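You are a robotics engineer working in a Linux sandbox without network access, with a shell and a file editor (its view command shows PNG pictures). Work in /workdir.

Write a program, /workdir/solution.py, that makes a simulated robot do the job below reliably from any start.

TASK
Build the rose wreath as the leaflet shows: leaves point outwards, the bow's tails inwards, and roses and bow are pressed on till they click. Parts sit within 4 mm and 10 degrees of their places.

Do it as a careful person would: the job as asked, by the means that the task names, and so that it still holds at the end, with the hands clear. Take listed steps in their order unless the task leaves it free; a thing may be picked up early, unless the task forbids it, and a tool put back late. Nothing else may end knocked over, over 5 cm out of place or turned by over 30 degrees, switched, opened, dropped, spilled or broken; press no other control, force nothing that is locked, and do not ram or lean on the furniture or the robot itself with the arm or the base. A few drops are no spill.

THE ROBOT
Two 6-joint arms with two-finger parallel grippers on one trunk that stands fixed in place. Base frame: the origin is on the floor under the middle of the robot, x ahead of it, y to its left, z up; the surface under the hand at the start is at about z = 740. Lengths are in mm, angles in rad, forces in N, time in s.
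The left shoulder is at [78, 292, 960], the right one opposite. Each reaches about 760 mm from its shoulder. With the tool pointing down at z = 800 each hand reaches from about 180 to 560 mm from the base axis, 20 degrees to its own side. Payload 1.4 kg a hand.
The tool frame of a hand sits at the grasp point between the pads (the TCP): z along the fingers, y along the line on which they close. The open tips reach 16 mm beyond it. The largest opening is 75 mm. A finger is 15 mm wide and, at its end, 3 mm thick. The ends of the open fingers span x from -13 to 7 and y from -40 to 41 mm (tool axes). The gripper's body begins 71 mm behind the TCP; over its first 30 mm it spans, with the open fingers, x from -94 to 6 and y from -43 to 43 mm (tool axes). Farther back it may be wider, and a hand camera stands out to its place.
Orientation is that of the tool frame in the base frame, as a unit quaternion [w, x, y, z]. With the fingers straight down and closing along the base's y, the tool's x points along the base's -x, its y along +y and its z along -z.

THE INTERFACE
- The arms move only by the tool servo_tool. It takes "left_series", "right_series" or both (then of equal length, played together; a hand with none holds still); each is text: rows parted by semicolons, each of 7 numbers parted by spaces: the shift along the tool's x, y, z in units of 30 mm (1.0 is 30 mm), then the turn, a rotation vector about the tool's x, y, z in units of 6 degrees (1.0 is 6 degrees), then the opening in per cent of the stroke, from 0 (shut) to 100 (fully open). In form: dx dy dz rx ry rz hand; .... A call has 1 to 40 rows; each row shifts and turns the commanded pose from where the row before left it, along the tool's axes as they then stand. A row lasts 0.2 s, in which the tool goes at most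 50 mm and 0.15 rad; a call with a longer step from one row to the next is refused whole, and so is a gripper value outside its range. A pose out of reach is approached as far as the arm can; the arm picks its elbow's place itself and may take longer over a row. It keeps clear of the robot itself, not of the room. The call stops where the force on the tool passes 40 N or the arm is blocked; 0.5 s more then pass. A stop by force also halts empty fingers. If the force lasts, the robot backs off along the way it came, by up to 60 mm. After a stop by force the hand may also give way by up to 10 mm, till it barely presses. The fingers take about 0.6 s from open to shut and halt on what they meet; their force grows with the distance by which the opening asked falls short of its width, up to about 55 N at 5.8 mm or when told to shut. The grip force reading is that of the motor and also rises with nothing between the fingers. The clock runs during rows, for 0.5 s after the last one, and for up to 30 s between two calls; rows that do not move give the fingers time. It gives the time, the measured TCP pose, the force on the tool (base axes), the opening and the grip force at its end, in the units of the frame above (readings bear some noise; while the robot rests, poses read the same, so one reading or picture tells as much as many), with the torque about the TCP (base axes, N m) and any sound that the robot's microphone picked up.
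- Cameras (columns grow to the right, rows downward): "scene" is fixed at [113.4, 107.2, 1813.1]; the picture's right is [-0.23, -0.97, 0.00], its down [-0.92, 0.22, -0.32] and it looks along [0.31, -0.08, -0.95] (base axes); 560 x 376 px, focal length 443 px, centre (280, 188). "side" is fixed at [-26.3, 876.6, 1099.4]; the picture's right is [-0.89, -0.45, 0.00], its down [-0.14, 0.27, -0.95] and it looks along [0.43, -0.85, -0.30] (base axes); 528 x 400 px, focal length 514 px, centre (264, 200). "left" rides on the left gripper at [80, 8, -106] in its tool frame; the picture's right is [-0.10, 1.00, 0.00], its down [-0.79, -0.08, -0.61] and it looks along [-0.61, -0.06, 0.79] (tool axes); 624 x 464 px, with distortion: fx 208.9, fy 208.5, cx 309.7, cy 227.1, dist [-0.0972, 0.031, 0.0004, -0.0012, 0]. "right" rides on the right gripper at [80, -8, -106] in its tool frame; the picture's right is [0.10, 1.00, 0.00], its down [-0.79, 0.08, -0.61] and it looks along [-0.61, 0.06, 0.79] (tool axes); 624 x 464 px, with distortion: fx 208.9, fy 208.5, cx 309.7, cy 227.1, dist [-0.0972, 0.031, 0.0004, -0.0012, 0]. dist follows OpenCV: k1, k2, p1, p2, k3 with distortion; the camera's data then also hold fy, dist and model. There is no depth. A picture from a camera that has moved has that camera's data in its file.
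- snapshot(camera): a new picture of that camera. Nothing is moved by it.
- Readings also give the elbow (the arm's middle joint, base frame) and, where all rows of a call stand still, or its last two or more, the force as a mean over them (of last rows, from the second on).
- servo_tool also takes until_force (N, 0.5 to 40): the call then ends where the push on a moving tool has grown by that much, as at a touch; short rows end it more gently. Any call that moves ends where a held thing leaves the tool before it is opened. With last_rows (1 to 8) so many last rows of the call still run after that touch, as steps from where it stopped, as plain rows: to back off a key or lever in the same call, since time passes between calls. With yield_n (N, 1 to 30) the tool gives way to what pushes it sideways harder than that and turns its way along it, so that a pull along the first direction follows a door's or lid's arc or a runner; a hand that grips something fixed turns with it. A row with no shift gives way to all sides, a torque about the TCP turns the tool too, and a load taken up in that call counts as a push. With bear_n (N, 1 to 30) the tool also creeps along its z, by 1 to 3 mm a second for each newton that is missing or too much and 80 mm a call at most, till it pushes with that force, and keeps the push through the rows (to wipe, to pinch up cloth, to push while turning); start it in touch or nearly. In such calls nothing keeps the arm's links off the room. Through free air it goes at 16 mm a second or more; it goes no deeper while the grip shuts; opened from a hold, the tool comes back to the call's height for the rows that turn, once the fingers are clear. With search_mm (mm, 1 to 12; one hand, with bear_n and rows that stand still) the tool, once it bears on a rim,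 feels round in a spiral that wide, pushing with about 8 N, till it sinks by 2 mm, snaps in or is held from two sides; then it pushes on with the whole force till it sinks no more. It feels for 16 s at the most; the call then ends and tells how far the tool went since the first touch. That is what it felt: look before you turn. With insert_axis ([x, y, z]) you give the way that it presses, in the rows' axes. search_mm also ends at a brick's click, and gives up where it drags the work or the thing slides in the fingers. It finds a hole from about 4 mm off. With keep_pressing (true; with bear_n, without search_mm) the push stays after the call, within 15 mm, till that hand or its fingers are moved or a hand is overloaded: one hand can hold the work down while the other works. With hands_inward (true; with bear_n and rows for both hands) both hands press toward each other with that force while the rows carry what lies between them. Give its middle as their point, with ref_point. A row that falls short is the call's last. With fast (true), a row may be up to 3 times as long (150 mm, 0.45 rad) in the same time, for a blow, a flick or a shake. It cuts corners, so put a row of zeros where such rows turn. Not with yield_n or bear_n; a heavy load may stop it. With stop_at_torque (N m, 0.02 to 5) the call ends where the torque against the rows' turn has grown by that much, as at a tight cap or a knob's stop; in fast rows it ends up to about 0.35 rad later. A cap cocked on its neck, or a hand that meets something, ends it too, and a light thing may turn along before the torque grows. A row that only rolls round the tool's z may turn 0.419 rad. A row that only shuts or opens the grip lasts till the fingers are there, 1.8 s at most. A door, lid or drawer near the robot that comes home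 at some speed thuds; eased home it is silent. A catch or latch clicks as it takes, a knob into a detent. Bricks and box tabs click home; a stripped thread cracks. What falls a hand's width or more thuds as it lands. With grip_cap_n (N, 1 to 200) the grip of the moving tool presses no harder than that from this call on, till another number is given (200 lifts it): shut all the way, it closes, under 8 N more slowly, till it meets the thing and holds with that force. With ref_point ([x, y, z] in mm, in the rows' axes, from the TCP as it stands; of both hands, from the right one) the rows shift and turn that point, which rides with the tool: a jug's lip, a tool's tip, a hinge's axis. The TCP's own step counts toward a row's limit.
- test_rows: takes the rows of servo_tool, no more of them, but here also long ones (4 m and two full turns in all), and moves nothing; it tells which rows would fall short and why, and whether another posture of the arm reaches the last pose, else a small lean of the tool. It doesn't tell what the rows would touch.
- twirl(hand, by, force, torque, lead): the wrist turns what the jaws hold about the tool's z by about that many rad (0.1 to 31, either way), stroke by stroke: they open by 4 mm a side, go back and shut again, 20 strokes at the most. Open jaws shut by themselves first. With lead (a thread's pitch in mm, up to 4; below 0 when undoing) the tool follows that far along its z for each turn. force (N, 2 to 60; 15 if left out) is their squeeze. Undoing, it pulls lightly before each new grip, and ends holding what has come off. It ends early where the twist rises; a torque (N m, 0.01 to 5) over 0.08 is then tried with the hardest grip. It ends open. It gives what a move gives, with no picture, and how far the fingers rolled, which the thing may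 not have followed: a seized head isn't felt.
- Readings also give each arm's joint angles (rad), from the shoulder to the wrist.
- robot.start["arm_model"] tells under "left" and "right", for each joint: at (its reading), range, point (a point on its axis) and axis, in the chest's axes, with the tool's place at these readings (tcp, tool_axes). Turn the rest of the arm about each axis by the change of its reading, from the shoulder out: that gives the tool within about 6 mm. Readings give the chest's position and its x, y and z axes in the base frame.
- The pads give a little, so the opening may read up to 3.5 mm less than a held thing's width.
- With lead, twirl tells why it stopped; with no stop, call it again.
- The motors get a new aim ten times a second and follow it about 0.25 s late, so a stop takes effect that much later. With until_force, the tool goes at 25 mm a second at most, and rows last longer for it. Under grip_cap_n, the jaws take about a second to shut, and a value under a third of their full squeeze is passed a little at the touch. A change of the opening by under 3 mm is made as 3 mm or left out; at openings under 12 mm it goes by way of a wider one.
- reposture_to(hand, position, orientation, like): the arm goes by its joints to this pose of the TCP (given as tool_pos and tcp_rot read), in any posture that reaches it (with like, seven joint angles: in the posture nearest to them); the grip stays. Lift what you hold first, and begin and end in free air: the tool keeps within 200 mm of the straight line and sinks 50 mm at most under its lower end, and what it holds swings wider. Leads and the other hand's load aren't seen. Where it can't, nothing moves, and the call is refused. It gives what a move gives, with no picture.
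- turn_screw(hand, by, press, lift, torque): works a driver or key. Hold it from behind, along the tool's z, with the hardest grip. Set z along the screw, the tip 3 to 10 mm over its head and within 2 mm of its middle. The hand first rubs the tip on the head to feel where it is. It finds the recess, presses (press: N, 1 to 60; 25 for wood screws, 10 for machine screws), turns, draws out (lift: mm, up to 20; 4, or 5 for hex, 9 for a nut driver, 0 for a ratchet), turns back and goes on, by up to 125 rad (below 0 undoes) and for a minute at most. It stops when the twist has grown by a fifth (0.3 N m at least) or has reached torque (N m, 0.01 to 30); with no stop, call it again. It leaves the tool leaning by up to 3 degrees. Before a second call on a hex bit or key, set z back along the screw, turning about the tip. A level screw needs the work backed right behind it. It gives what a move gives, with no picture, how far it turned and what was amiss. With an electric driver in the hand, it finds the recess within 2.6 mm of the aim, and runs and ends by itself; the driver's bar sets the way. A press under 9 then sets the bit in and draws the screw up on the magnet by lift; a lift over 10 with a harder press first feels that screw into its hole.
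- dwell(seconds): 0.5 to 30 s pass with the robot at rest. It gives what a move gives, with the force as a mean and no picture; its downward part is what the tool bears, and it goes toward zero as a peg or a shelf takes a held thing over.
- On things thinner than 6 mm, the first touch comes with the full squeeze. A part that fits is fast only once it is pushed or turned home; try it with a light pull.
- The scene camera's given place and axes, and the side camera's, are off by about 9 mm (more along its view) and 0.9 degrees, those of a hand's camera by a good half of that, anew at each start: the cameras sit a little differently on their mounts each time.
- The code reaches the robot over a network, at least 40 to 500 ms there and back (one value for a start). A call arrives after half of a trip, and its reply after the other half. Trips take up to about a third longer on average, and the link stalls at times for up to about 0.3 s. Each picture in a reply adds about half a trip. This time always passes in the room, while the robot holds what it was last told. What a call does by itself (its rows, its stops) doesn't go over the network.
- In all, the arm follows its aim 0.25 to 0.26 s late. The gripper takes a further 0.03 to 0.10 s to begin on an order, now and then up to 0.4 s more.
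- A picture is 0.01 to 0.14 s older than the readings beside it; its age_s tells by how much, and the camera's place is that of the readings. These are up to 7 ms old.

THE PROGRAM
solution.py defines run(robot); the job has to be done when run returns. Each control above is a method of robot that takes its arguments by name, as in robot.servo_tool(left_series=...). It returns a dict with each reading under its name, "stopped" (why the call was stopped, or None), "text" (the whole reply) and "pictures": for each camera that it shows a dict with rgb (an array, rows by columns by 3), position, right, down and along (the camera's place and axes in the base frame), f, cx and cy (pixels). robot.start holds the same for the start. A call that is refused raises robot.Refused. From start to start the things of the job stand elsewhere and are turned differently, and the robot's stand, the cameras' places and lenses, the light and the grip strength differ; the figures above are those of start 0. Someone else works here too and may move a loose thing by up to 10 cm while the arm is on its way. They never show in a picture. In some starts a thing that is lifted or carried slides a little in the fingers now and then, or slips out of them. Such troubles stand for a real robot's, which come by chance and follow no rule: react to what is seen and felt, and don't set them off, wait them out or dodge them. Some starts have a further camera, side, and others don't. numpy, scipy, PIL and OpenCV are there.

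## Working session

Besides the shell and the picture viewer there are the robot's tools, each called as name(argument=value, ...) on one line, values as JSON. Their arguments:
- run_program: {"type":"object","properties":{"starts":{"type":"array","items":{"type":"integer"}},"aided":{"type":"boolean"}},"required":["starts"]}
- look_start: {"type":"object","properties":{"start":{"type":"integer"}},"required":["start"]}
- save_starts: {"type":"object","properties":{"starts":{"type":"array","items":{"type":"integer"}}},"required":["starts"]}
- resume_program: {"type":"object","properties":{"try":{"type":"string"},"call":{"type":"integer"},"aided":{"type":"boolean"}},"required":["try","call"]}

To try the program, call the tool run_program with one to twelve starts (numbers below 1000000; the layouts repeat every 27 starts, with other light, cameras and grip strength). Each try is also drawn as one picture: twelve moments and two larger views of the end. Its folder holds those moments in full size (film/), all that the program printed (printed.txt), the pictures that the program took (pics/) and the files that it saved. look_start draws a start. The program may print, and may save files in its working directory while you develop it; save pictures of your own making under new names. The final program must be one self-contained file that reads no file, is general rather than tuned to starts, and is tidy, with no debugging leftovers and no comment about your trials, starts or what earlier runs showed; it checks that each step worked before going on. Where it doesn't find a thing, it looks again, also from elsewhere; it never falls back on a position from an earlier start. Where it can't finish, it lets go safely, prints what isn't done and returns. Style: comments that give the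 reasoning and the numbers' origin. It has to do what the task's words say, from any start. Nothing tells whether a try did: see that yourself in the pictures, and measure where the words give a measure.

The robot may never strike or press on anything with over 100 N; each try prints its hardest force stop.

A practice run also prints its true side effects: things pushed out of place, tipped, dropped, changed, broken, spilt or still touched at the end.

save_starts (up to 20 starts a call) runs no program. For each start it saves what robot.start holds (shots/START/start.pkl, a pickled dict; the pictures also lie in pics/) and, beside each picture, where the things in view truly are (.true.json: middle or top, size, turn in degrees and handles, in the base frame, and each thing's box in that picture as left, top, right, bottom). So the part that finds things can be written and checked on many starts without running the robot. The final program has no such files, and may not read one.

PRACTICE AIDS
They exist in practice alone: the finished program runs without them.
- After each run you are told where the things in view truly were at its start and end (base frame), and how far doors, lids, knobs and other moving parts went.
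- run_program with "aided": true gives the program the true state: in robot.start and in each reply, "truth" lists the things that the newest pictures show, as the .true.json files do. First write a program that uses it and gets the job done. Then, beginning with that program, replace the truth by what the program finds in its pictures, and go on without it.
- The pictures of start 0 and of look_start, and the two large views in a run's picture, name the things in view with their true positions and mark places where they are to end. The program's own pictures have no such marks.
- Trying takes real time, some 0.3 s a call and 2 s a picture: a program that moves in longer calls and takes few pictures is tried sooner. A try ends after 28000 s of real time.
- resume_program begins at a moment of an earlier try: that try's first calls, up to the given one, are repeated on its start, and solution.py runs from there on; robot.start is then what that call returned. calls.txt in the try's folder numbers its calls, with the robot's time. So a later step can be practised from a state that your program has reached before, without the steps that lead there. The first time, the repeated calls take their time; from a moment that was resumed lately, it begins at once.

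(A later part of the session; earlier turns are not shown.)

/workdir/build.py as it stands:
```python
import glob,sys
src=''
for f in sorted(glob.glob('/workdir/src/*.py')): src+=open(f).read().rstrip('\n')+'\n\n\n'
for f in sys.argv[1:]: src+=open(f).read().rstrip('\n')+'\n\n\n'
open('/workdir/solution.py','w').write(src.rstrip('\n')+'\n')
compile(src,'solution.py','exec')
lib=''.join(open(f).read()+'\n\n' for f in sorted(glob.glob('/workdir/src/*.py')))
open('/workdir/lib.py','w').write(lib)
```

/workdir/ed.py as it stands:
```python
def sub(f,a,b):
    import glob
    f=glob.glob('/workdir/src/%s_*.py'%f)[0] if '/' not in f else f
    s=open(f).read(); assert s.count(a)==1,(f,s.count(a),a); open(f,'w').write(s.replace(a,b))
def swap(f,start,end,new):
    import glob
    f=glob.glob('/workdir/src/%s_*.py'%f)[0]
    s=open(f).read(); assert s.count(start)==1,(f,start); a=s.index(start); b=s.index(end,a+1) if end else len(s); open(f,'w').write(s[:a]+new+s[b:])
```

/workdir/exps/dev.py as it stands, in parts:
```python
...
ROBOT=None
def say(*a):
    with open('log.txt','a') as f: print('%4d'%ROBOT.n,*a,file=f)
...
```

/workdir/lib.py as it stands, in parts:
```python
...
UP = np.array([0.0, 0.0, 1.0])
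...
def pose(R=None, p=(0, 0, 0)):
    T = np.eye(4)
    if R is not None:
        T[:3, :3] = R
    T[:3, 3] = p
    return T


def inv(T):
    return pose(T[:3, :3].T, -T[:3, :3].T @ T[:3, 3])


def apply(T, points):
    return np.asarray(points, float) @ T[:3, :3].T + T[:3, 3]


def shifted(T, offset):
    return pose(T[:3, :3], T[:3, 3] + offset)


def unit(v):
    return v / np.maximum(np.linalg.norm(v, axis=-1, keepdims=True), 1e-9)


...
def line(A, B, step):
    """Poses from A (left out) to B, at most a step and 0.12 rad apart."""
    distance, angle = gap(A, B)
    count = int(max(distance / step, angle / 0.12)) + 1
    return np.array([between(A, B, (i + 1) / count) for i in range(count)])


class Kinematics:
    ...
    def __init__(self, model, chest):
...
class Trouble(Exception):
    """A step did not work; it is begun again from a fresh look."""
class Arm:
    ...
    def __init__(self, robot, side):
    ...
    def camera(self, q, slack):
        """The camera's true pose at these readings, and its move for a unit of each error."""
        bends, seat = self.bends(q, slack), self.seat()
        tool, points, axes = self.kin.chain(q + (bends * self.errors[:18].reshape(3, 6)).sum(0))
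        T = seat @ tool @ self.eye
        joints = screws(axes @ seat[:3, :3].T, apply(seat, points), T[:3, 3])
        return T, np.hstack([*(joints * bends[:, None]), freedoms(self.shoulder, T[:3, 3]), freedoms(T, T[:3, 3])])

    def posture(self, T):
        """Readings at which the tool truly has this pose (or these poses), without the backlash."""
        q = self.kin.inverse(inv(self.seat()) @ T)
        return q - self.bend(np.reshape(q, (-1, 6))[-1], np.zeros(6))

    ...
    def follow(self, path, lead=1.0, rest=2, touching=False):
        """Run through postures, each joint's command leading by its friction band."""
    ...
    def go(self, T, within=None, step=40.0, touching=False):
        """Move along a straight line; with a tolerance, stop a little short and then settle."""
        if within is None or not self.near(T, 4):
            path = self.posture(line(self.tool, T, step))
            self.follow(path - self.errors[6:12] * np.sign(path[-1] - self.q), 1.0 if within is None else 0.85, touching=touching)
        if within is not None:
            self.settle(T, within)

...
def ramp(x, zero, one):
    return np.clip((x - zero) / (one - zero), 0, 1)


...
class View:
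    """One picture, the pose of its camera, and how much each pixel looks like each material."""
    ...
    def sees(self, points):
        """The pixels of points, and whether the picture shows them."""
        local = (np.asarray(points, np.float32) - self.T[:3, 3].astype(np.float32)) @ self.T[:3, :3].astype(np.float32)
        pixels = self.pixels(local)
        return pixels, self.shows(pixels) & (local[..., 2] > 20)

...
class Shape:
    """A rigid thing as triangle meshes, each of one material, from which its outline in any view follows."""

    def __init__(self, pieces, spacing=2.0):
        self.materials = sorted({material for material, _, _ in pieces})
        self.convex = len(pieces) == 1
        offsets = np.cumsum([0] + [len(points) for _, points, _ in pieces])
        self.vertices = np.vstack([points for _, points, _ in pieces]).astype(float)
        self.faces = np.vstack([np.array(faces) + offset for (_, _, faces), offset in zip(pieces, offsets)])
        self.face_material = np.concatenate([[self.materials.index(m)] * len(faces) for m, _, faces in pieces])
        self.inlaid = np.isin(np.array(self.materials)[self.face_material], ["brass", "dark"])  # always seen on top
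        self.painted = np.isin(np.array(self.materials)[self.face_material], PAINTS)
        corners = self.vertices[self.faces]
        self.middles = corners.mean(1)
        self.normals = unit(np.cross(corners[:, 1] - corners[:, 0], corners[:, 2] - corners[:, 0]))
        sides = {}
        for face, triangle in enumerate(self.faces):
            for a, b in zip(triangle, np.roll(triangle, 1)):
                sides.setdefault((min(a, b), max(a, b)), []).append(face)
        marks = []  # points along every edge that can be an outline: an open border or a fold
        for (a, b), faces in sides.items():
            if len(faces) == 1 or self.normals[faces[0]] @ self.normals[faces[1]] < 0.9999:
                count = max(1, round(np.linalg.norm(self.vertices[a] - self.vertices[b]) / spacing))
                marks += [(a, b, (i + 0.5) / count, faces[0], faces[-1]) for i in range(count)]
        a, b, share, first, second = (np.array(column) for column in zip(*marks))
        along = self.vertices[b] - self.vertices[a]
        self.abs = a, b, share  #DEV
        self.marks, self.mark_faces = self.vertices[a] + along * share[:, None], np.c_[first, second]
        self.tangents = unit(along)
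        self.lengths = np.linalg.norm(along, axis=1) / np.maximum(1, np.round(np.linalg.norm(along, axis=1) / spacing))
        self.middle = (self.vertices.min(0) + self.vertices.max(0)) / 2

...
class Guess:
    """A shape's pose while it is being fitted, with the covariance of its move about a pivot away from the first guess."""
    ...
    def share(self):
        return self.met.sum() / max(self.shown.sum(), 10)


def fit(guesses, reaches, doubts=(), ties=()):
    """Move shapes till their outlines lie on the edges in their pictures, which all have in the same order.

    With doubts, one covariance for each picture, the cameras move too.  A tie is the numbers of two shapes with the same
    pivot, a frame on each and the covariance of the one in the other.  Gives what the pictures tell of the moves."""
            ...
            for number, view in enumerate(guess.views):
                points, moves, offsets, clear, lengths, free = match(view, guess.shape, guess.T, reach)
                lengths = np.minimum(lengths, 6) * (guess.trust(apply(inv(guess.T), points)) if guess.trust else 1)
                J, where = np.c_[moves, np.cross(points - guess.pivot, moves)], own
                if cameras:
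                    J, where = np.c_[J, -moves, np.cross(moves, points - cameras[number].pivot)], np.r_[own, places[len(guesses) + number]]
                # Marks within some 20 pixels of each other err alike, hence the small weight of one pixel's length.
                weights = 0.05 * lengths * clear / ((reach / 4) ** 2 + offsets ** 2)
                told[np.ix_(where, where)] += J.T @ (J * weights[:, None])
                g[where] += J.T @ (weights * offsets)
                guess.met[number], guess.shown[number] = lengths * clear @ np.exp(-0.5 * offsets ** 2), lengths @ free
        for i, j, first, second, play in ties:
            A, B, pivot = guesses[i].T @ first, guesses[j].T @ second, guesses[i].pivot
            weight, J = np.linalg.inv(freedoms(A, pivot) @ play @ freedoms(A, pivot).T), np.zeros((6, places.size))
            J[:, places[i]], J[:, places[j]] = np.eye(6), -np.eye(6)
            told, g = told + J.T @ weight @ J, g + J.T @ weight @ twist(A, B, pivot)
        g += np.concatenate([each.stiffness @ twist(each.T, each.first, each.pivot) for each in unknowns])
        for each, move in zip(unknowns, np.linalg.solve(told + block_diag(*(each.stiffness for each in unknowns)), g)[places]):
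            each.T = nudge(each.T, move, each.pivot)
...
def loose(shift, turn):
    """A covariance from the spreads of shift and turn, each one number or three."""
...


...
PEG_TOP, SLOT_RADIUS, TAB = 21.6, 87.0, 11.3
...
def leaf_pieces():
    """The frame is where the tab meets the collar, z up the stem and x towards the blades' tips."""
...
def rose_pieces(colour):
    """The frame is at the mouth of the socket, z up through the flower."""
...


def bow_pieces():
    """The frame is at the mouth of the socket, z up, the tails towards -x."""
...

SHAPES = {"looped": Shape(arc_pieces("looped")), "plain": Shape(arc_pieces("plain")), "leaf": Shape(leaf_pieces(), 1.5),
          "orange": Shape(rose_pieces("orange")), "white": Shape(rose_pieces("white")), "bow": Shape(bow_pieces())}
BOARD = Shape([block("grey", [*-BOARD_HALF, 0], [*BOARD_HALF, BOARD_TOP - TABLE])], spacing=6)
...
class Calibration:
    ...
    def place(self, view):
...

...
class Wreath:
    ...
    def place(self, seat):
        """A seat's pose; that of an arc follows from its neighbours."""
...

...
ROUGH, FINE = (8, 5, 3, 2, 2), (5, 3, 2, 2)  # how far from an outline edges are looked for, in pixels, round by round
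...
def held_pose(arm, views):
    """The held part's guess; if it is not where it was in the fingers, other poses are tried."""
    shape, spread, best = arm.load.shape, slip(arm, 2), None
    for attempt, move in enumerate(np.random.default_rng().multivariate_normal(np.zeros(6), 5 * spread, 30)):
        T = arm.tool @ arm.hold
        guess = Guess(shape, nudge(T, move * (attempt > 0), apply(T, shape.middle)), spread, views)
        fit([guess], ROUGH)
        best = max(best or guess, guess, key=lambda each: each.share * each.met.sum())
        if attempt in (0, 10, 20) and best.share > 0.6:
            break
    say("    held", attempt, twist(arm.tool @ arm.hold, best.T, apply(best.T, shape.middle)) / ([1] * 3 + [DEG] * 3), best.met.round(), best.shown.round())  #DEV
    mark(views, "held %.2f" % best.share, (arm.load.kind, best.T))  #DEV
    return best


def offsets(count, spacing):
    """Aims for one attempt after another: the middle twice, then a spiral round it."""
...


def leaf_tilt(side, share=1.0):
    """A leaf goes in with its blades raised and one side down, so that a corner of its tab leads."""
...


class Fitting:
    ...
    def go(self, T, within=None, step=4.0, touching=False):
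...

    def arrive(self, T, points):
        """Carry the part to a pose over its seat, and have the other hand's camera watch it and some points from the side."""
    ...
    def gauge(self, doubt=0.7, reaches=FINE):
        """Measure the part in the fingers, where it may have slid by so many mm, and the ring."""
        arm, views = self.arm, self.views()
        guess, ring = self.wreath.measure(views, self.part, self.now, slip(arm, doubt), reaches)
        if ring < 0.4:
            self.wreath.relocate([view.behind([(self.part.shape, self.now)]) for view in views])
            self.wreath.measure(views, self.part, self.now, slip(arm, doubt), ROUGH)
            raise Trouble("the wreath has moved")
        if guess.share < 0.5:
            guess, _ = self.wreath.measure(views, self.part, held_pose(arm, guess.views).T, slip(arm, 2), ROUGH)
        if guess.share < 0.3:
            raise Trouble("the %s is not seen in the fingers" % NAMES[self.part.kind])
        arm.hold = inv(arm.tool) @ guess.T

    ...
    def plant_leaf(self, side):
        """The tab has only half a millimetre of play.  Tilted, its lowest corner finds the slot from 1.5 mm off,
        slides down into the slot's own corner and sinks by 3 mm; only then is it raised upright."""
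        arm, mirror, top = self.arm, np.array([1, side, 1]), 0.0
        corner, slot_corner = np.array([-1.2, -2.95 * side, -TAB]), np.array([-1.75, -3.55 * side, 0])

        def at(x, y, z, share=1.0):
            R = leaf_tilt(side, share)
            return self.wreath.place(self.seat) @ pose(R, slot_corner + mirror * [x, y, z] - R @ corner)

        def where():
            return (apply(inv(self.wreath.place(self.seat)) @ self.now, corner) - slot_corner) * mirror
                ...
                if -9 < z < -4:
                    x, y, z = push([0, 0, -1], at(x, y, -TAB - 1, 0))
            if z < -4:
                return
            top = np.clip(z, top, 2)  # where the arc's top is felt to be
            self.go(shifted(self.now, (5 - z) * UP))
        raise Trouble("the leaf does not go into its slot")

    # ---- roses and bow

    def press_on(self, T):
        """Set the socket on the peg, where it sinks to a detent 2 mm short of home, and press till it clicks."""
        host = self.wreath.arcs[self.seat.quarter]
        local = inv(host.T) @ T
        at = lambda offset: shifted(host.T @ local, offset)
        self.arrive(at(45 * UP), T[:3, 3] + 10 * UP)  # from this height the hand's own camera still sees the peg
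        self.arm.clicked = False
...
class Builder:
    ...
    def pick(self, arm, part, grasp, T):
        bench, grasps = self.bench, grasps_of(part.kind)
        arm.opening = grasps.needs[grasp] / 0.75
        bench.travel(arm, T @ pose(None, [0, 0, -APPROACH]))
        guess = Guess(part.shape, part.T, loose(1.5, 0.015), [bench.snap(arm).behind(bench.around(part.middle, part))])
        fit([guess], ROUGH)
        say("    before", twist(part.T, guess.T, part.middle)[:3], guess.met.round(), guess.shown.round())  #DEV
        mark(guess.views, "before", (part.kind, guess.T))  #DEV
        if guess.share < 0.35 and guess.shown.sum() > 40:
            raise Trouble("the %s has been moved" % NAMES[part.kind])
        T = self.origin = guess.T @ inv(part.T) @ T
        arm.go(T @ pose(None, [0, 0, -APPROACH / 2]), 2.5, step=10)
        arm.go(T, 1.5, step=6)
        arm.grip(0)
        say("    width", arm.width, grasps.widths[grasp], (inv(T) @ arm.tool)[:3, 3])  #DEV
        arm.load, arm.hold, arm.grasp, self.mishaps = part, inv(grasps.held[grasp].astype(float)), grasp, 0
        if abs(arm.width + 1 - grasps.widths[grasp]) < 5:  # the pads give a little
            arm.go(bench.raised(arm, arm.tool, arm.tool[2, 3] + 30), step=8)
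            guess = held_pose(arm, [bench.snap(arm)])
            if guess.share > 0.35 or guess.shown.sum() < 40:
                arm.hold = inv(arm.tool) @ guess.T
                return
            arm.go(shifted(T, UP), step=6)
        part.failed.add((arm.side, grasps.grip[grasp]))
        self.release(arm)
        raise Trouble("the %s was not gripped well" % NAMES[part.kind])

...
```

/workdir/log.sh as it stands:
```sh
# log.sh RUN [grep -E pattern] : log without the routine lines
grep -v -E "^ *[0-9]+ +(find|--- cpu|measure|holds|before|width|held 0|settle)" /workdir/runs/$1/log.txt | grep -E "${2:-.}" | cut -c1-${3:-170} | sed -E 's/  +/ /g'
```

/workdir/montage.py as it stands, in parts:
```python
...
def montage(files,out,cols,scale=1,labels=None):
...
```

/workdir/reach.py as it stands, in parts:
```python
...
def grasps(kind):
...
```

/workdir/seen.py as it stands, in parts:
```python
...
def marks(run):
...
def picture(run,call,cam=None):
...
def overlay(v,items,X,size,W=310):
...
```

```bash
cd /workdir && ./log.sh 043_start0 "leaf|BRING|plan|SETB|witness|held" 130 | head -150
```

```text
 540 BRING 0.1 seat (2, 1) [276.6 75.6 781.6] lean 2 room 0.74
 545 witness 1.3 0.0 265.0 [ 0.3 -0.8 0.6] own [-0.3 0.3 0.9]
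 562 leaf over [2.1 3.4 2. ]
 565 leaf [-0.45, -0.45, -1.8] [-2.2 2.7 -0.7]
 578 leaf over [1.6 3.3 2.3]
 581 leaf [-0.45, -0.45, -1.8] [ 1.6 1.7 -3.9]
 584 leaf [-0.2, -0.2, -1.2] [ 0.8 0.4 -5.3]
 587 leaf [0, 0, -1] [ 1. 0.8 -8.7]
 590 leaf [0, 0, -1] [ 1. 0.9 -8.7]
 593 leaf [0, 0, -1] [ 1.1 0.8 -8.6]
 597 FETCH leaf [606. -57.2 740.9] tilt 33
 602 plan 6.3 right grip 0 cost 0.2 lean 42 room 0.11 at [606.5 -56.9 742.4]
 623 held 29 [ 0.1 0.3 0.3 -1. 0.3 0.4] [90.] [179.]
 623 BRING 5.1 seat None [495.7 -89.9 773.1] lean 42 room 0.26
 632 FETCH leaf [493.8 -86.9 755.2] tilt 34
 637 plan 0.7 right grip 0 cost 0.2 lean 10 room 0.29 at [495.4 -88.9 753.3]
 649 BRING 0.4 seat (0, 1) [486.7 30.6 778.8] lean 21 room 0.23
 653 witness 1.4 0.0 265.0 [0.3 0.8 0.5] own [-0.1 -0.3 1. ]
 664 leaf over [2.1 4. 2.2]
 667 leaf [-0.45, -0.45, -1.8] [ 1.5 1.1 -2.9]
 670 leaf [-0.2, -0.2, -1.2] [-0.4 2.7 1. ]
 686 leaf over [2.3 3.7 2.1]
 689 leaf [-0.45, -0.45, -1.8] [ 1.4 2.7 -0.5]
 692 leaf [-0.2, -0.2, -1.2] [-0.1 4.6 1.3]
 708 leaf over [1.4 4.4 3. ]
 711 leaf [-0.45, -0.45, -1.8] [ 1.7 3.2 -0.3]
 714 leaf [-0.2, -0.2, -1.2] [1.1 4.6 1.2]
 728 leaf over [2.4 2.6 2.8]
 731 leaf [-0.45, -0.45, -1.8] [ 2.9 2.8 -0. ]
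 734 leaf [-0.2, -0.2, -1.2] [3.3 4.5 1.1]
 750 leaf over [2.5 4.6 2.5]
 753 leaf [-0.45, -0.45, -1.8] [ 2.8 4.5 -0.3]
 756 leaf [-0.2, -0.2, -1.2] [3. 5.5 1.4]
 769 leaf over [0.8 2.7 2.4]
 772 leaf [-0.45, -0.45, -1.8] [ 1.3 2.9 -1.6]
 775 leaf [-0.2, -0.2, -1.2] [3.4 5.6 1.3]
 789 leaf over [3. 3. 2.5]
 792 leaf [-0.45, -0.45, -1.8] [ 4.8 3.6 -0.4]
 795 leaf [-0.2, -0.2, -1.2] [6.1 6. 1.4]
 806 leaf over [1.3 6.5 2.8]
 809 leaf [-0.45, -0.45, -1.8] [ 1.6 5.3 -0.2]
 812 leaf [-0.2, -0.2, -1.2] [3.3 7.8 1.4]
 824 leaf over [1.3 1.8 2.8]
 827 leaf [-0.45, -0.45, -1.8] [ 0.6 1.5 -1. ]
 830 leaf [-0.2, -0.2, -1.2] [2.7 4.5 0.9]
 844 leaf over [4.3 4.8 2.1]
 847 leaf [-0.45, -0.45, -1.8] [3.1 4.7 0.2]
 848 SETBACK the leaf does not go into its slot
 848 BRING 5.5 seat None [486.7 -83.6 772.7] lean 9 room 0.25
 857 FETCH leaf [ 466. -159.8 758.4] tilt 3
 862 plan 1.0 right grip 0 cost 0.0 lean 28 room 0.68 at [ 467.5 -158.6 758.3]
 878 BRING 0.8 seat (0, 1) [492.6 34.7 775.2] lean 29 room 0.10
 882 witness 1.4 0.0 320.0 [0.3 0.8 0.5] own [-0.9 0.2 0.3]
 889 held 29 [ 4.6 -0.9 0. -0.3 -2.4 -0. ] [ 10. 125.] [ 75. 195.]
 891 leaf over [2.4 3.5 2.8]
 894 held 29 [-1.1 0.2 0.1 -0. 0.8 -0. ] [ 3. 124.] [ 98. 193.]
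 894 leaf [-0.45, -0.45, -1.8] [-1.1 1.3 -0.6]
 907 leaf over [1.6 3.5 3. ]
 910 held 29 [-0.6 0.1 0. 0. 0.3 -0.1] [ 7. 114.] [ 95. 198.]
 910 leaf [-0.45, -0.45, -1.8] [ 0.9 3.5 -1. ]
 921 leaf over [1.7 4.3 2.6]
 924 held 29 [-0.6 0.1 -0.1 0.1 0.5 -0.1] [ 12. 118.] [ 95. 199.]
 924 leaf [-0.45, -0.45, -1.8] [ 0.3 3.3 -1.4]
 927 leaf [-0.2, -0.2, -1.2] [0.5 4.6 0.8]
 943 leaf over [2.1 2.1 1.9]
 946 held 29 [ 7.6 -3. -0.6 -2.2 -1.9 -3.8] [ 15. 110.] [ 96. 189.]
 946 leaf [-0.45, -0.45, -1.8] [10.8 2.6 -3.7]
 949 leaf [-0.2, -0.2, -1.2] [ 8.3 0.6 -6.9]
 952 held 29 [ 0.2 0.2 -0.1 0.4 -0.3 0.5] [ 11. 121.] [ 73. 191.]
 952 leaf [0, 0, -1] [ 8.6 0.8 -10. ]
 956 SETBACK the leaf does not sit in its place
 956 FETCH leaf [500.2 35.2 758.3] tilt 1
 961 FETCH leaf [ 269. -103.5 748.6] tilt 17
 966 plan 0.8 left grip 0 cost 0.2 lean 12 room 0.42 at [ 269. -102.9 748.3]
 984 BRING 0.5 seat (0, 1) [488.4 138.7 782.7] lean 29 room 0.55
 988 witness 2.7 0.0 390.0 [ 0.4 -0.9 0.3] own [-0.7 -0.6 0.4]
1004 leaf over [2.5 3. 3.4]
1007 leaf [-0.45, -0.45, -1.8] [ 1.3 1. -3.5]
1010 leaf [-0.2, -0.2, -1.2] [-0.2 0.3 -9.5]
1014 FETCH leaf [447.3 239.6 741.3] tilt 34
1019 plan 0.6 left grip 0 cost 0.2 lean 17 room 0.47 at [448.8 241.4 740.3]
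1031 BRING 0.2 seat (3, -1) [404.5 -26.5 781. ] lean 14 room 0.37
1035 witness 1.3 0.0 265.0 [-0.8 -0. 0.5] own [0.3 0.8 0.6]
1041 held 29 [ 0.1 0.2 0.2 -0.3 -0.1 -0. ] [ 17. 137.] [127. 186.]
1047 leaf over [2.1 3.7 2.4]
1050 held 29 [ 0.2 0.5 0.2 -0.6 -0.4 0.1] [ 25. 119.] [121. 191.]
1050 leaf [-0.45, -0.45, -1.8] [ 0.5 1.7 -1.6]
1053 leaf [-0.2, -0.2, -1.2] [-0.1 0.4 -5.8]
1056 leaf [0, 0, -1] [ 0.1 0.6 -9.8]
1060 FETCH leaf [496.2 -90. 758. ] tilt 34
1065 plan 0.9 left grip 0 cost 0.2 lean 26 room 0.15 at [495.4 -90.7 755.1]
1085 BRING 0.2 seat (1, -1) [391.7 195.5 781.4] lean 6 room 0.65
1089 witness 2.0 0.0 390.0 [ 0.6 -0.7 0.5] own [-0.2 0.2 1. ]
1100 leaf over [2.5 3.5 2.5]
1103 leaf [-0.45, -0.45, -1.8] [ 2.1 0.7 -2.8]
1106 leaf [-0.2, -0.2, -1.2] [ 1.4 -0.1 -4.7]
1109 leaf [0, 0, -1] [ 1.4 0.5 -8.8]
1112 leaf [0, 0, -1] [ 1.6 0.5 -8.4]
1115 leaf [0, 0, -1] [ 1.5 0.7 -8.6]
```

```bash
cd /workdir && grep -E "width|held|witness|measure" runs/043_start0/log.txt | awk '/width|witness/{c=3} c>0{print; c--}' | cut -c1-130 | sed -E 's/  +/ /g'
```

```text
 545 witness 1.3 0.0 265.0 [ 0.3 -0.8 0.6] own [-0.3 0.3 0.9]
 547 measure [ 0.2 0.1 -0.1 0.8 -0.5 -0.4] [ 69. 130.] [136. 158.] ring 0.92 [ 0.5 2.3 -1.3] [ 0.7 1.4 -1.3] [ 0.8 2. -0
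 557 measure [-0.1 0. 0.1 0. 0.2 -0.1] [ 55. 129.] [133. 156.] ring 0.92 [-0.7 0.2 -0.2] [-0.8 0.2 -0.2] [-0.7 0.1 -0
 621 width 36.0 37.2 [-0.4 0.4 1.2]
 623 held 29 [ 0.1 0.3 0.3 -1. 0.3 0.4] [90.] [179.]
 647 width 36.0 37.2 [-0.7 -0.6 0.5]
 649 held 0 [ 0.4 -0.7 1.9 -1.3 0.1 -0.3] [159.] [176.]
 653 witness 1.4 0.0 265.0 [0.3 0.8 0.5] own [-0.1 -0.3 1. ]
 655 measure [-0.2 -0.2 0.3 -0.6 0. -0.5] [ 34. 158.] [114. 177.] ring 0.76 [-2.6 -0.5 0.1] [-2.9 -1.4 0.2] [-2. -1.4 -0
 660 measure [-0.2 -0. 0.2 0.1 0.6 0.2] [ 17. 148.] [105. 177.] ring 0.72 [ 0.6 0.2 -0.1] [ 0.5 0. -0. ] [ 0.8 0.1 -0
 876 width 36.4 37.2 [-1.2 0.1 -0.3]
 878 held 0 [ 0.3 0.3 -1.2 0.7 -0.8 -0.5] [161.] [194.]
 882 witness 1.4 0.0 320.0 [0.3 0.8 0.5] own [-0.9 0.2 0.3]
 884 measure [-1.3 0.4 0.2 0.1 0.6 0.4] [ 18. 135.] [ 81. 202.] ring 0.82 [ 1.4 -0.4 1.6] [1.4 0.4 1.3] [0.7 0.6 1.3] [1
 889 measure [ 0. -0. 0. 0.1 -0.4 -0.1] [ 12. 127.] [ 83. 200.] ring 0.80 [-0.5 0.1 0.1] [-0.4 -0.3 -0. ] [-0.4 -0.1 0
 982 width 36.4 37.2 [-0.4 -0.6 -0.5]
 984 held 0 [-0.7 -0.2 -1.6 0.6 -0.4 0.1] [157.] [192.]
 988 witness 2.7 0.0 390.0 [ 0.4 -0.9 0.3] own [-0.7 -0.6 0.4]
 990 measure [-0.1 -0.2 0.1 0. 0.4 0.2] [ 20. 154.] [ 32. 197.] ring 0.82 [ 0.7 -2.9 -0.3] [ 1. -2.9 -0.5] [ 1.2 -2.7 -0
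 994 measure [ 0.1 0.1 -0. 0.1 -0.1 -0. ] [ 12. 152.] [ 25. 194.] ring 0.83 [-0.3 -0.1 0.9] [-0.1 -0.2 0.8] [-0.7 -0.3 0
1029 width 36.4 37.2 [0. 0.1 0.5]
1031 held 0 [ 0.8 1.1 -0.3 1. -0.9 0.3] [162.] [178.]
1035 witness 1.3 0.0 265.0 [-0.8 -0. 0.5] own [0.3 0.8 0.6]
1037 measure [ 0.5 1.7 0.5 2. -0.1 -0.2] [ 21. 146.] [142. 186.] ring 0.91 [ 0.8 0.7 -0.4] [ 0.9 0.7 -0.5] [ 0.2 0.6 -0
1041 measure [ 0. 0. 0.1 -0.3 -0. 0. ] [ 16. 136.] [129. 190.] ring 0.90 [-0.5 0. -0.2] [-0.4 -0. -0.2] [-0.3 0.1 -0
1083 width 36.0 37.2 [-3.5 -1.5 0.3]
1085 held 0 [-0.5 0.5 0.1 0.8 1.8 0.1] [151.] [162.]
1089 witness 2.0 0.0 390.0 [ 0.6 -0.7 0.5] own [-0.2 0.2 1. ]
1091 measure [-0.4 -0. 0.3 -0.3 0.8 -0.5] [ 21. 148.] [ 44. 163.] ring 0.81 [-0.7 -1.6 -0.1] [-0.4 -1.6 -0.1] [-0.5 -1.2 -0
1096 measure [-0.1 -0.1 -0. -0.2 0.2 -0.1] [ 30. 148.] [ 55. 166.] ring 0.82 [-0.4 -0.2 -0.1] [-0.3 -0.2 -0.1] [-0.4 -0.2 -0
```

```bash
cd /workdir && cat > tmp/e.py <<'E'
from ed import *
sub('c','''    def __init__(self, pieces, spacing=2.0):
''','''    def __init__(self, pieces, spacing=2.0, vague=0.0):
        self.vague = vague  # the share by which it may look larger or smaller than the meshes
''')
sub('c','''                told[np.ix_(where, where)] += J.T @ (J * weights[:, None])
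                g[where] += J.T @ (weights * offsets)
''','''                # As far as the size is vague, it must not be taken for a distance from the camera.
                size = J[:, :3] @ (view.T[:3, 3] - apply(guess.T, guess.shape.middle)) * guess.shape.vague
                weighted = J.T * weights - np.outer(J.T @ (weights * size), weights * size) / (1 + weights @ size ** 2)
                told[np.ix_(where, where)] += weighted @ J
                g[where] += weighted @ offsets
''')
sub('d','''"leaf": Shape(leaf_pieces(), 1.5),
          "orange": Shape(rose_pieces("orange")), "white": Shape(rose_pieces("white")), "bow": Shape(bow_pieces())}''','''"leaf": Shape(leaf_pieces(), 1.5, 0.1),
          "orange": Shape(rose_pieces("orange"), vague=0.1), "white": Shape(rose_pieces("white"), vague=0.1), "bow": Shape(bow_pieces(), vague=0.1)}''')
E
python3 tmp/e.py && python3 build.py && cat > tmp/t1.py <<'E'
from seen import *
import lib
ms={(l['call'],l['tag'][:4]):l for l in marks('043_start0')}
for c in (546,654,883,989,1036,1090):
    ls=[ms[c,'meas'],ms[c+1,'meas']]
    vs=[View(picture('043_start0',l['call']),l['T']) for l in ls]
    T=ls[0]['items'][0][1]
    for vague in (0,0.1):
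      out=[]; SHAPES['leaf'].vague=vague
      for d in (-6,-4,-2,0,2):
        ray=unit(vs[1].T[:3,3]-T[:3,3]); X=shifted(T,d*ray)
        for k in range(3):
            g=Guess(SHAPES['leaf'],X,loose(1.5,0.04),vs); fit([g],ROUGH); X=g.T
        out.append('%5.1f %s'%((apply(g.T,g.shape.middle)-apply(T,g.shape.middle))@ray,g.met.round()))
      print(c,*out,g.shown.round())
E
export OMP_NUM_THREADS=1; python3 tmp/t1.py 2>&1 | tail -20 || true
```

```text
546  -0.5 [ 66. 164.]  -0.1 [ 67. 166.]  -0.0 [ 66. 166.]   0.0 [ 66. 166.]   0.0 [ 65. 166.] [200. 204.]
546  -1.3 [ 55. 160.]  -0.3 [ 67. 165.]  -0.1 [ 67. 165.]  -0.1 [ 67. 165.]  -0.0 [ 65. 165.] [201. 205.]
654  -0.6 [ 58. 200.]  -0.4 [ 57. 201.]  -0.1 [ 57. 202.]   0.1 [ 56. 205.]   0.2 [ 56. 206.] [181. 231.]
654  -2.5 [ 43. 171.]  -1.3 [ 54. 189.]  -1.2 [ 53. 189.]  -1.2 [ 54. 188.]  -0.8 [ 55. 195.] [179. 227.]
883  -3.4 [  9. 193.]  -2.2 [ 10. 197.]  -0.0 [ 23. 195.]   0.1 [ 24. 195.]   0.1 [ 24. 195.] [153. 236.]
883  -5.8 [ 10. 168.]  -3.7 [ 10. 185.]  -1.0 [ 16. 199.]   0.2 [ 22. 190.]   1.2 [ 19. 186.] [147. 242.]
989  -2.1 [ 25. 205.]  -0.7 [ 39. 205.]  -0.2 [ 43. 201.]  -0.1 [ 43. 200.]  -0.1 [ 43. 200.] [126. 230.]
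989  -4.9 [ 11. 192.]  -1.8 [ 28. 203.]  -0.3 [ 42. 201.]   0.4 [ 44. 203.]   0.9 [ 42. 197.] [125. 234.]
1036  -2.7 [  4. 173.]   0.0 [ 29. 175.]   0.6 [ 33. 176.]   0.6 [ 34. 176.]   0.6 [ 34. 176.] [189. 242.]
1036  -5.5 [  2. 158.]  -3.4 [  3. 168.]  -1.1 [ 13. 175.]   0.8 [ 34. 176.]   1.2 [ 31. 174.] [196. 245.]
1090  -1.2 [ 44. 188.]  -0.7 [ 45. 188.]  -0.5 [ 45. 188.]  -0.3 [ 45. 188.]  -0.1 [ 44. 189.] [105. 212.]
1090  -4.4 [ 28. 158.]  -2.5 [ 37. 179.]  -1.0 [ 44. 189.]  -0.2 [ 45. 189.]   0.4 [ 43. 188.] [107. 212.]
```

```bash
cd /workdir && cat > tmp/e.py <<'E'
from ed import *
sub('c','''    def __init__(self, pieces, spacing=2.0, vague=0.0):
        self.vague = vague  # the share by which it may look larger or smaller than the meshes
''','''    def __init__(self, pieces, spacing=2.0):
''')
sub('c','''                # As far as the size is vague, it must not be taken for a distance from the camera.
                size = J[:, :3] @ (view.T[:3, 3] - apply(guess.T, guess.shape.middle)) * guess.shape.vague
                weighted = J.T * weights - np.outer(J.T @ (weights * size), weights * size) / (1 + weights @ size ** 2)
                told[np.ix_(where, where)] += weighted @ J
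                g[where] += weighted @ offsets
''','''                told[np.ix_(where, where)] += J.T @ (J * weights[:, None])
                g[where] += J.T @ (weights * offsets)
''')
sub('d','''"leaf": Shape(leaf_pieces(), 1.5, 0.1),
          "orange": Shape(rose_pieces("orange"), vague=0.1), "white": Shape(rose_pieces("white"), vague=0.1), "bow": Shape(bow_pieces(), vague=0.1)}''','''"leaf": Shape(leaf_pieces(), 1.5),
          "orange": Shape(rose_pieces("orange")), "white": Shape(rose_pieces("white")), "bow": Shape(bow_pieces())}''')
sub('c','''        return self.met.sum() / max(self.shown.sum(), 10)
''','''        return self.met.sum() / max(self.shown.sum(), 10)

    @property
    def best_share(self):
        """The same in the picture that shows the most of it; others may show it edge on, or against its own colour."""
        return self.met.max() / max(self.shown[self.met.argmax()], 10)
''')
sub('j','''        if attempt in (0, 10, 20) and best.share > 0.6:''','''        if attempt in (0, 10, 20) and best.best_share > (0.6 if attempt == 0 else 0.5):''')
sub('j','''        if guess.share < 0.5:
            guess, _''','''        if guess.best_share < 0.45:
            guess, _''')
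sub('j','''        if guess.share < 0.3:
            raise Trouble("the %s is not seen''','''        if guess.best_share < 0.3:
            raise Trouble("the %s is not seen''')
sub('j','''        best = max(best or guess, guess, key=lambda each: each.share * each.met.sum())
''','''        guess.worth = guess.share * guess.met.sum() * (1 if attempt else 1.15)  # a slip needs clear evidence
        best = max(best or guess, guess, key=lambda each: each.worth)
''')
swap('j','        arm, mirror, top = self.arm','    # ---- roses and bow','''        arm, mirror = self.arm, np.array([1, side, 1])
        corner, slot_corner = np.array([-1.2, -2.95 * side, -TAB]), np.array([-1.75, -3.55 * side, 0])

        def at(x, y, z, share=1.0):
            R = leaf_tilt(side, share)
            return self.wreath.place(self.seat) @ pose(R, slot_corner + mirror * [x, y, z] - R @ corner)

        def where():
            return (apply(inv(self.wreath.place(self.seat)) @ self.now, corner) - slot_corner) * mirror

        def push(force, *poses, onset=-1.0):
            """More than some 4 N would turn the leaf in the fingers; much more than 1 N sideways would drag it out again."""
            path = np.vstack([line(A @ inv(arm.hold), B @ inv(arm.hold), 0.8) for A, B in zip((self.now,) + poses, poses)])
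            strain = arm.strain(apply(self.now, corner), self.wreath.place(self.seat)[:3, :3] @ (mirror * force))
            arm.follow(arm.posture(path) + np.outer(ramp(np.arange(1, len(path) + 1) / len(path), onset, onset + 0.5), strain), touching=True)
            self.gauge(1.0, ROUGH)
            say("   leaf", force, where())  #DEV
            return where()

        self.arrive(at(2, 3.6, 18), self.wreath.place(self.seat)[:3, 3] + 4 * UP)
        for x, y, _ in offsets(10, 0.8) + [1.9, 3.4, 0]:
            self.go(at(x, y, 4.5), 1.2)
            self.gauge()
            self.go(at(x, y, 2.5), 0.7)
            say("   leaf over", where())  #DEV
            x, y, z = push([-0.45, -0.45, -1.8], at(x, y, -1.5), at(x - 0.9, y - 2.5, -3.2), onset=0.5)
            for force in (0.8, 1.2):
                if -2.4 < z < -0.2 and -1 < x < 3.5:
                    x, y, z = push([-0.45, -force, -1.8], at(x - 0.3, y - 1.5, z - 1.5))
            if z < -1.5:
                x, y, z = push([-0.2, -0.2, -2], *(at(x - 0.25 * k, y - 0.25 * k, z - 0.7 * k, 1 - k / 3) for k in (1, 2, 3)))
            before = 0
            while -9.5 < z < min(-3, before - 0.5):
                before, (x, y, z) = z, push([0, 0, -1], at(x, y, -TAB - 1, 0), onset=0.5)
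            if z < -6:
                return
            self.go(shifted(self.now, (5 - z) * UP))
        raise Trouble("the leaf does not go into its slot")

''')
sub('k','''        arm.load, arm.hold, arm.grasp, self.mishaps = part, inv(grasps.held[grasp].astype(float)), grasp, 0
''','''        miss = (inv(arm.tool) @ T)[:3, 3] * [1, 0, 1]  # the closing fingers take out the rest
        arm.load, arm.hold, arm.grasp, self.mishaps = part, shifted(inv(grasps.held[grasp].astype(float)), miss), grasp, 0
''')
E
python3 tmp/e.py && cat > exps/x.py <<'E'
RESUME=('043_start0',1119)
STOP=lambda b:ROBOT.n>1300
E
python3 build.py exps/dev.py exps/x.py
```

```text
(no output)
```

resume_program(try="043_start0", call=1119, aided=true)

```text
start 0: the program ran to its end; ended at 2224 s after 185 calls; force stops 0; side effects: wreath rose1 is still touched; picture: runs/044_start0/film.png
truly, at the start (base frame, mm): looped wreath arc middle [584.0, 93.0, 751.0], turned -84.0 degrees; plain wreath arc middle [593.0, 306.0, 757.0], turned -77.0 degrees; plain wreath arc middle [460.0, 399.0, 765.0], turned -90.0 degrees; plain wreath arc middle [370.0, 463.0, 765.0], turned -108.0 degrees; leaf sprig middle [457.0, 239.0, 742.0], turned 67.0 degrees; leaf sprig middle [477.0, -160.0, 759.0], turned 0.0 degrees; leaf sprig middle [280.0, -104.0, 749.0], turned 7.0 degrees; leaf sprig middle [616.0, -58.0, 742.0], turned 74.0 degrees; leaf sprig middle [603.0, -300.0, 742.0], turned -58.0 degrees; wreath rose middle [343.0, 71.0, 756.0], turned -41.0 degrees; wreath rose middle [365.0, -329.0, 756.0], turned 51.0 degrees; wreath rose middle [402.0, -160.0, 770.0], turned -90.0 degrees; wreath rose middle [354.0, -253.0, 770.0], turned -13.0 degrees; wreath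 rose middle [266.0, -32.0, 756.0], turned 49.0 degrees; wreath rose middle [267.0, -286.0, 756.0], turned 55.0 degrees; satin bow middle [298.0, 231.0, 754.0], turned -148.0 degrees
truly, at the end (base frame, mm): looped wreath arc middle [492.0, 85.0, 751.0], turned -87.0 degrees; plain wreath arc middle [336.0, 78.0, 751.0], turned 93.0 degrees; plain wreath arc middle [408.0, 12.0, 751.0], turned -176.0 degrees; plain wreath arc middle [403.0, 151.0, 751.0], turned 3.0 degrees; leaf sprig middle [412.0, -27.0, 759.0], turned -86.0 degrees; leaf sprig middle [505.0, 36.0, 760.0], turned -25.0 degrees; leaf sprig middle [499.0, 138.0, 759.0], turned 31.0 degrees; leaf sprig middle [402.0, 193.0, 749.0], turned 94.0 degrees; leaf sprig middle [297.0, 75.0, 759.0], turned -177.0 degrees; wreath rose middle [330.0, 108.0, 770.0], turned 112.0 degrees; wreath rose middle [379.0, 6.0, 770.0], turned 101.0 degrees; wreath rose middle [433.0, 157.0, 770.0], turned -13.0 degrees; wreath rose middle [354.0, -253.0, 802.0], turned -12.0 degrees; wreath rose middle [266.0, -32.0, 756.0], turned 49.0 degrees; wreath rose middle [333.0, 46.0, 770.0], turned 110.0 degrees; satin bow middle [298.0, 231.0, 754.0], turned -148.0 degrees
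```

```bash
cd /workdir && ./log.sh 044_start0 "." 150 | head -90
```

```text
1119 FETCH orange [ 353.9 -327.6 758.3] tilt 3
1124 plan 0.0 right grip 0 cost 0.0 lean 1 room 0.30 at [ 354.3 -329.1 755.8]
1133 BRING 0.0 seat (3, 0) [369.7 6.7 778.1] lean 2 room 0.24
1136 witness 2.4 0.0 265.0 [0.6 0.8 0.2] own [-0.2 0.4 0.9]
1157 peg over [ 0. -1. 10.]
1158 peg down [-1. 0.4 3.4] [-0. -0. 4.6]
1159 press 8 [0.1 0.7 6. ] [-4. 2. 2. 0. 6. 1.] None
1160 press 14 [ 0.2 0.9 12.3] [-3. 5. 6. -1. 5. 2.] None
1161 !! ['heard: snap']
1161 press 20 [-0.9 0. 17.9] [-2. 7. 10. -4. 6. 0.] snap
1166 FETCH orange [362.3 341.4 770.3] tilt 0
1171 plan 0.0 left grip 0 cost 0.0 lean 2 room 0.48 at [360.6 343.7 770.2]
1180 BRING 0.0 seat (2, 0) [322.3 110.5 777.8] lean 1 room 0.69
1184 witness 1.8 0.0 265.0 [ 0.2 -0.8 0.6] own [-0.4 -0. 0.9]
1195 peg over [ 0.1 -0.3 10.2]
1196 peg down [-0.2 -0. 2.2] [0.6 0.6 4.1]
1197 press 8 [-1.1 0.9 5.3] [-1. -1. 3. -1. 4. 1.] None
1198 press 14 [ 0.3 -0.1 10. ] [-1. 4. 2. -4. 6. 3.] None
1199 press 20 [ 0.4 -0.4 15.8] [-2. 7. 5. -8. 5. 2.] None
1200 !! ['heard: snap']
1200 press 26 [ 0.7 -0.9 20. ] [ -1. 8. 5. -11. 8. 5.] snap
1205 FETCH orange [ 391.2 -159.7 768.9] tilt 0
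1210 plan 0.5 left grip 0 cost 0.0 lean 30 room 0.25 at [ 391.8 -158.7 769.5]
1224 BRING 0.3 seat (1, 0) [421.2 159. 775.8] lean 30 room 0.81
1227 witness 1.4 0.0 265.0 [-0. -0.9 0.5] own [-0.8 0.1 0.6]
1237 peg over [ 0.3 -0.2 9.9]
1238 peg down [-0.8 -0.8 1.6] [0.2 0.3 2.8]
1239 press 8 [ 1.5 -0.5 6.3] [-0. 2. 3. -4. 1. 4.] None
1240 press 14 [ 0.9 -0.3 12.4] [ 0. 4. 8. -12. -1. 4.] None
1241 !! ['heard: snap']
1241 press 20 [ 0.8 0.3 19.2] [ 0. 6. 19. -26. -5. 4.] snap
1246 FETCH white [ 255.6 -286.8 755.2] tilt 5
1251 plan 0.0 right grip 0 cost 0.0 lean 2 room 0.45 at [ 256. -285. 756.1]
1260 BRING 0.0 seat (2, 0) [324.3 47.4 778. ] lean 1 room 0.42
1263 witness 1.5 0.0 320.0 [-0.2 0.8 0.6] own [ 0.3 -0.3 0.9]
1276 peg over [-0.2 0.3 9.6]
1277 peg down [-0.3 2.3 3.7] [-0.2 0.5 4.4]
1278 press 8 [0.4 0.6 5.4] [-1. 2. -1. 2. -6. 1.] None
1279 press 14 [ 0.7 0.6 10.2] [ 0. 1. 9. -9. -8. 0.] None
1280 !! ['heard: snap']
1280 press 20 [ 0.8 -0.3 16.3] [ 2. 6. 7. -10. -12. 2.] snap
1285 FETCH white [ 340.4 -252.1 769.2] tilt 2
1296 plan 0.0 right grip 0 cost 0.0 lean 6 room 0.46 at [ 344. -251.8 769. ]
```

View /workdir/runs/044_start0/film.png

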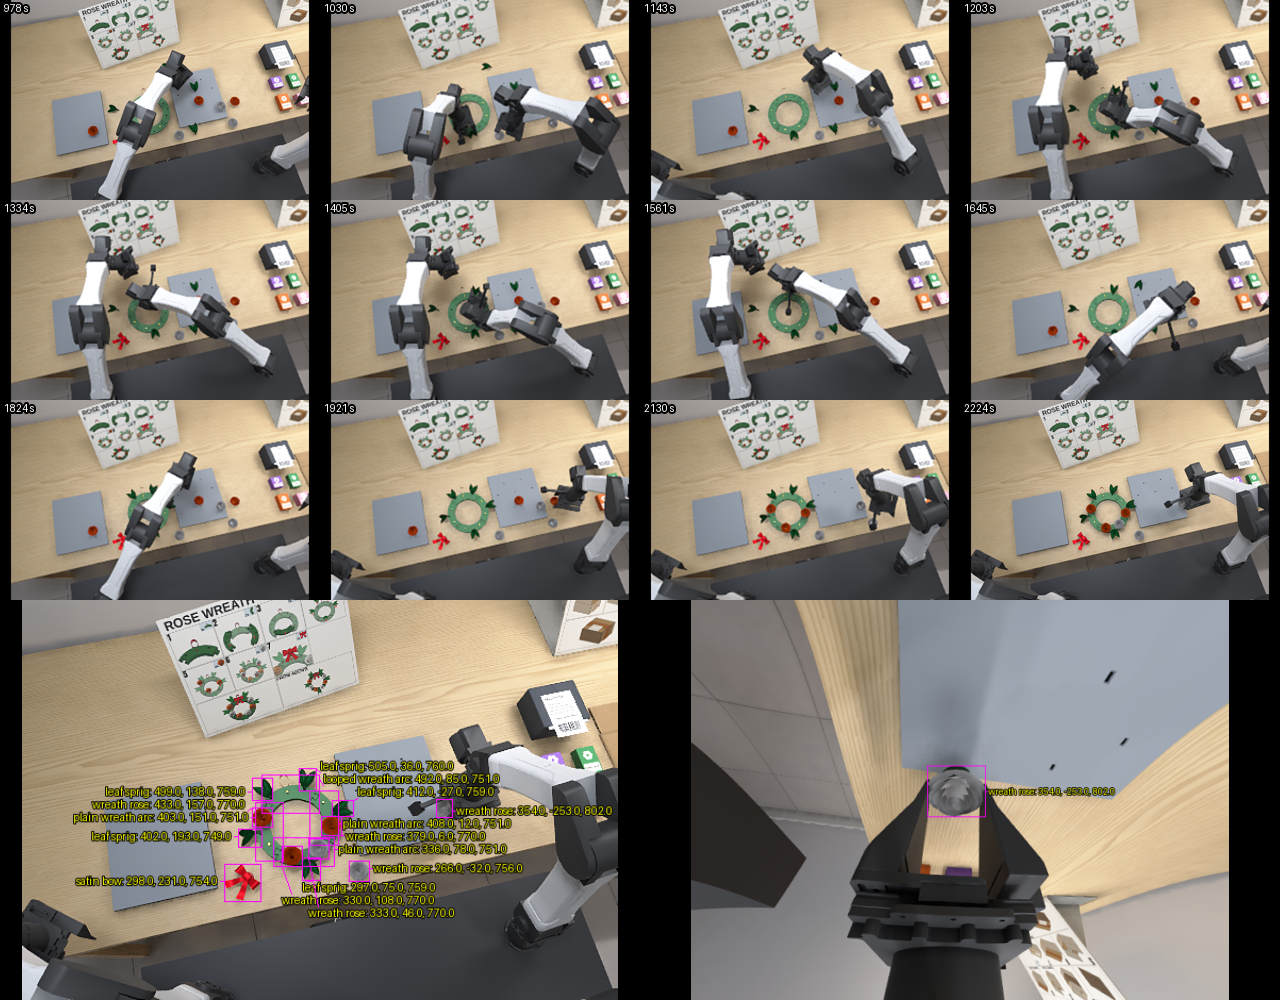

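```bash
cd /workdir && export OMP_NUM_THREADS=1 && python3 seen.py 044_start0 150 1226-1246 4 && grep -E "holds" runs/044_start0/log.txt; grep -E "holds" runs/043_start0/log.txt
```

```text
1166     holds orange 3 [ 0.3 -0.5  0.9] [ -0.5  -2.  134.4]
1205     holds orange 2 [-0.2 -0.2  0.7] [ -2.3   0.8 -59.4]
1246     holds orange 1 [0.3 0.2 0.5] [-0.4 -0.3 15.2]
1285     holds white 2 [ 0.1 -0.2  1.1] [-2.9 -0.8 15.7]
 597     holds leaf 2 [0.7 0.9 1.2] [1.8 2.8 1.1]
 956     holds leaf 0 [ 4.1 -0.5  0.1] [ 1.1 -0.8 -0.7]
 961     holds leaf 0 [ 1.4 -2.3  0.6] [-0.8  4.2 -0.2]
1014     holds leaf 0 [-0.2 -0.   0.8] [-0.3  3.4  0.1]
1060     holds leaf 3 [ 0.2 -0.2  0.7] [-0.8  2.2 -0.5]
1119     holds leaf 1 [ 1.  -0.3  1.9] [-0.5  2.  -0.1]
```

View /workdir/tmp/seen.png

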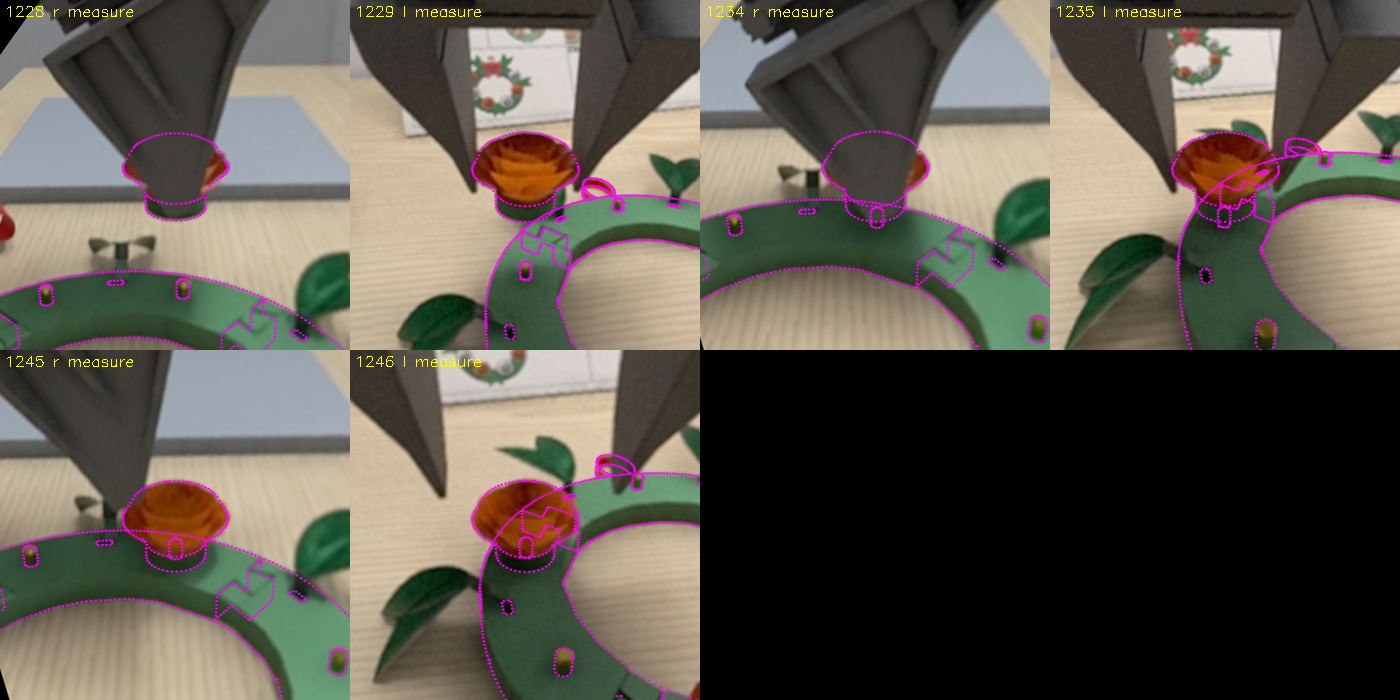

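```bash
cd /workdir && export OMP_NUM_THREADS=1 && cat > tmp/t2.py <<'E'
from seen import *
X=np.array([393,188,760.]); ims=[]
for run,lo,hi in (('043_start0',1111,1119),('044_start0',1120,1246)):
  for l in {l['call']:l for l in marks(run)}.values():
    if lo<=l['call']<=hi:
        v=View(picture(run,l['call']),l['T'])
        if v.sees(X[None])[1].all() and np.linalg.norm(v.T[:3,3]-X)<420:
            im=overlay(v,[],X,130,230); cv2.putText(im,'%d %s'%(l['call'],l['cam'][0]),(4,16),0,.5,(0,255,255),1); ims.append(im)
montage(ims[:24],'tmp/seen.png',6)
E
python3 tmp/t2.py; sed -n 1,30p runs/044_start0/calls.txt | cut -c1-100 | head -5; ls runs/043_start0/
```

```text
1 5.2 s servo_tool
2 8.1 s servo_tool
3 8.2 s snapshot
4 11.7 s servo_tool
5 11.8 s snapshot
calls.txt
film
film.png
log.txt
marks.pkl
pics
printed.txt
solution.py
state1014.pkl
state1031.pkl
state1060.pkl
state1085.pkl
state1119.pkl
state540.pkl
state597.pkl
state623.pkl
state632.pkl
state649.pkl
state848.pkl
state857.pkl
state878.pkl
state956.pkl
state961.pkl
state984.pkl
```

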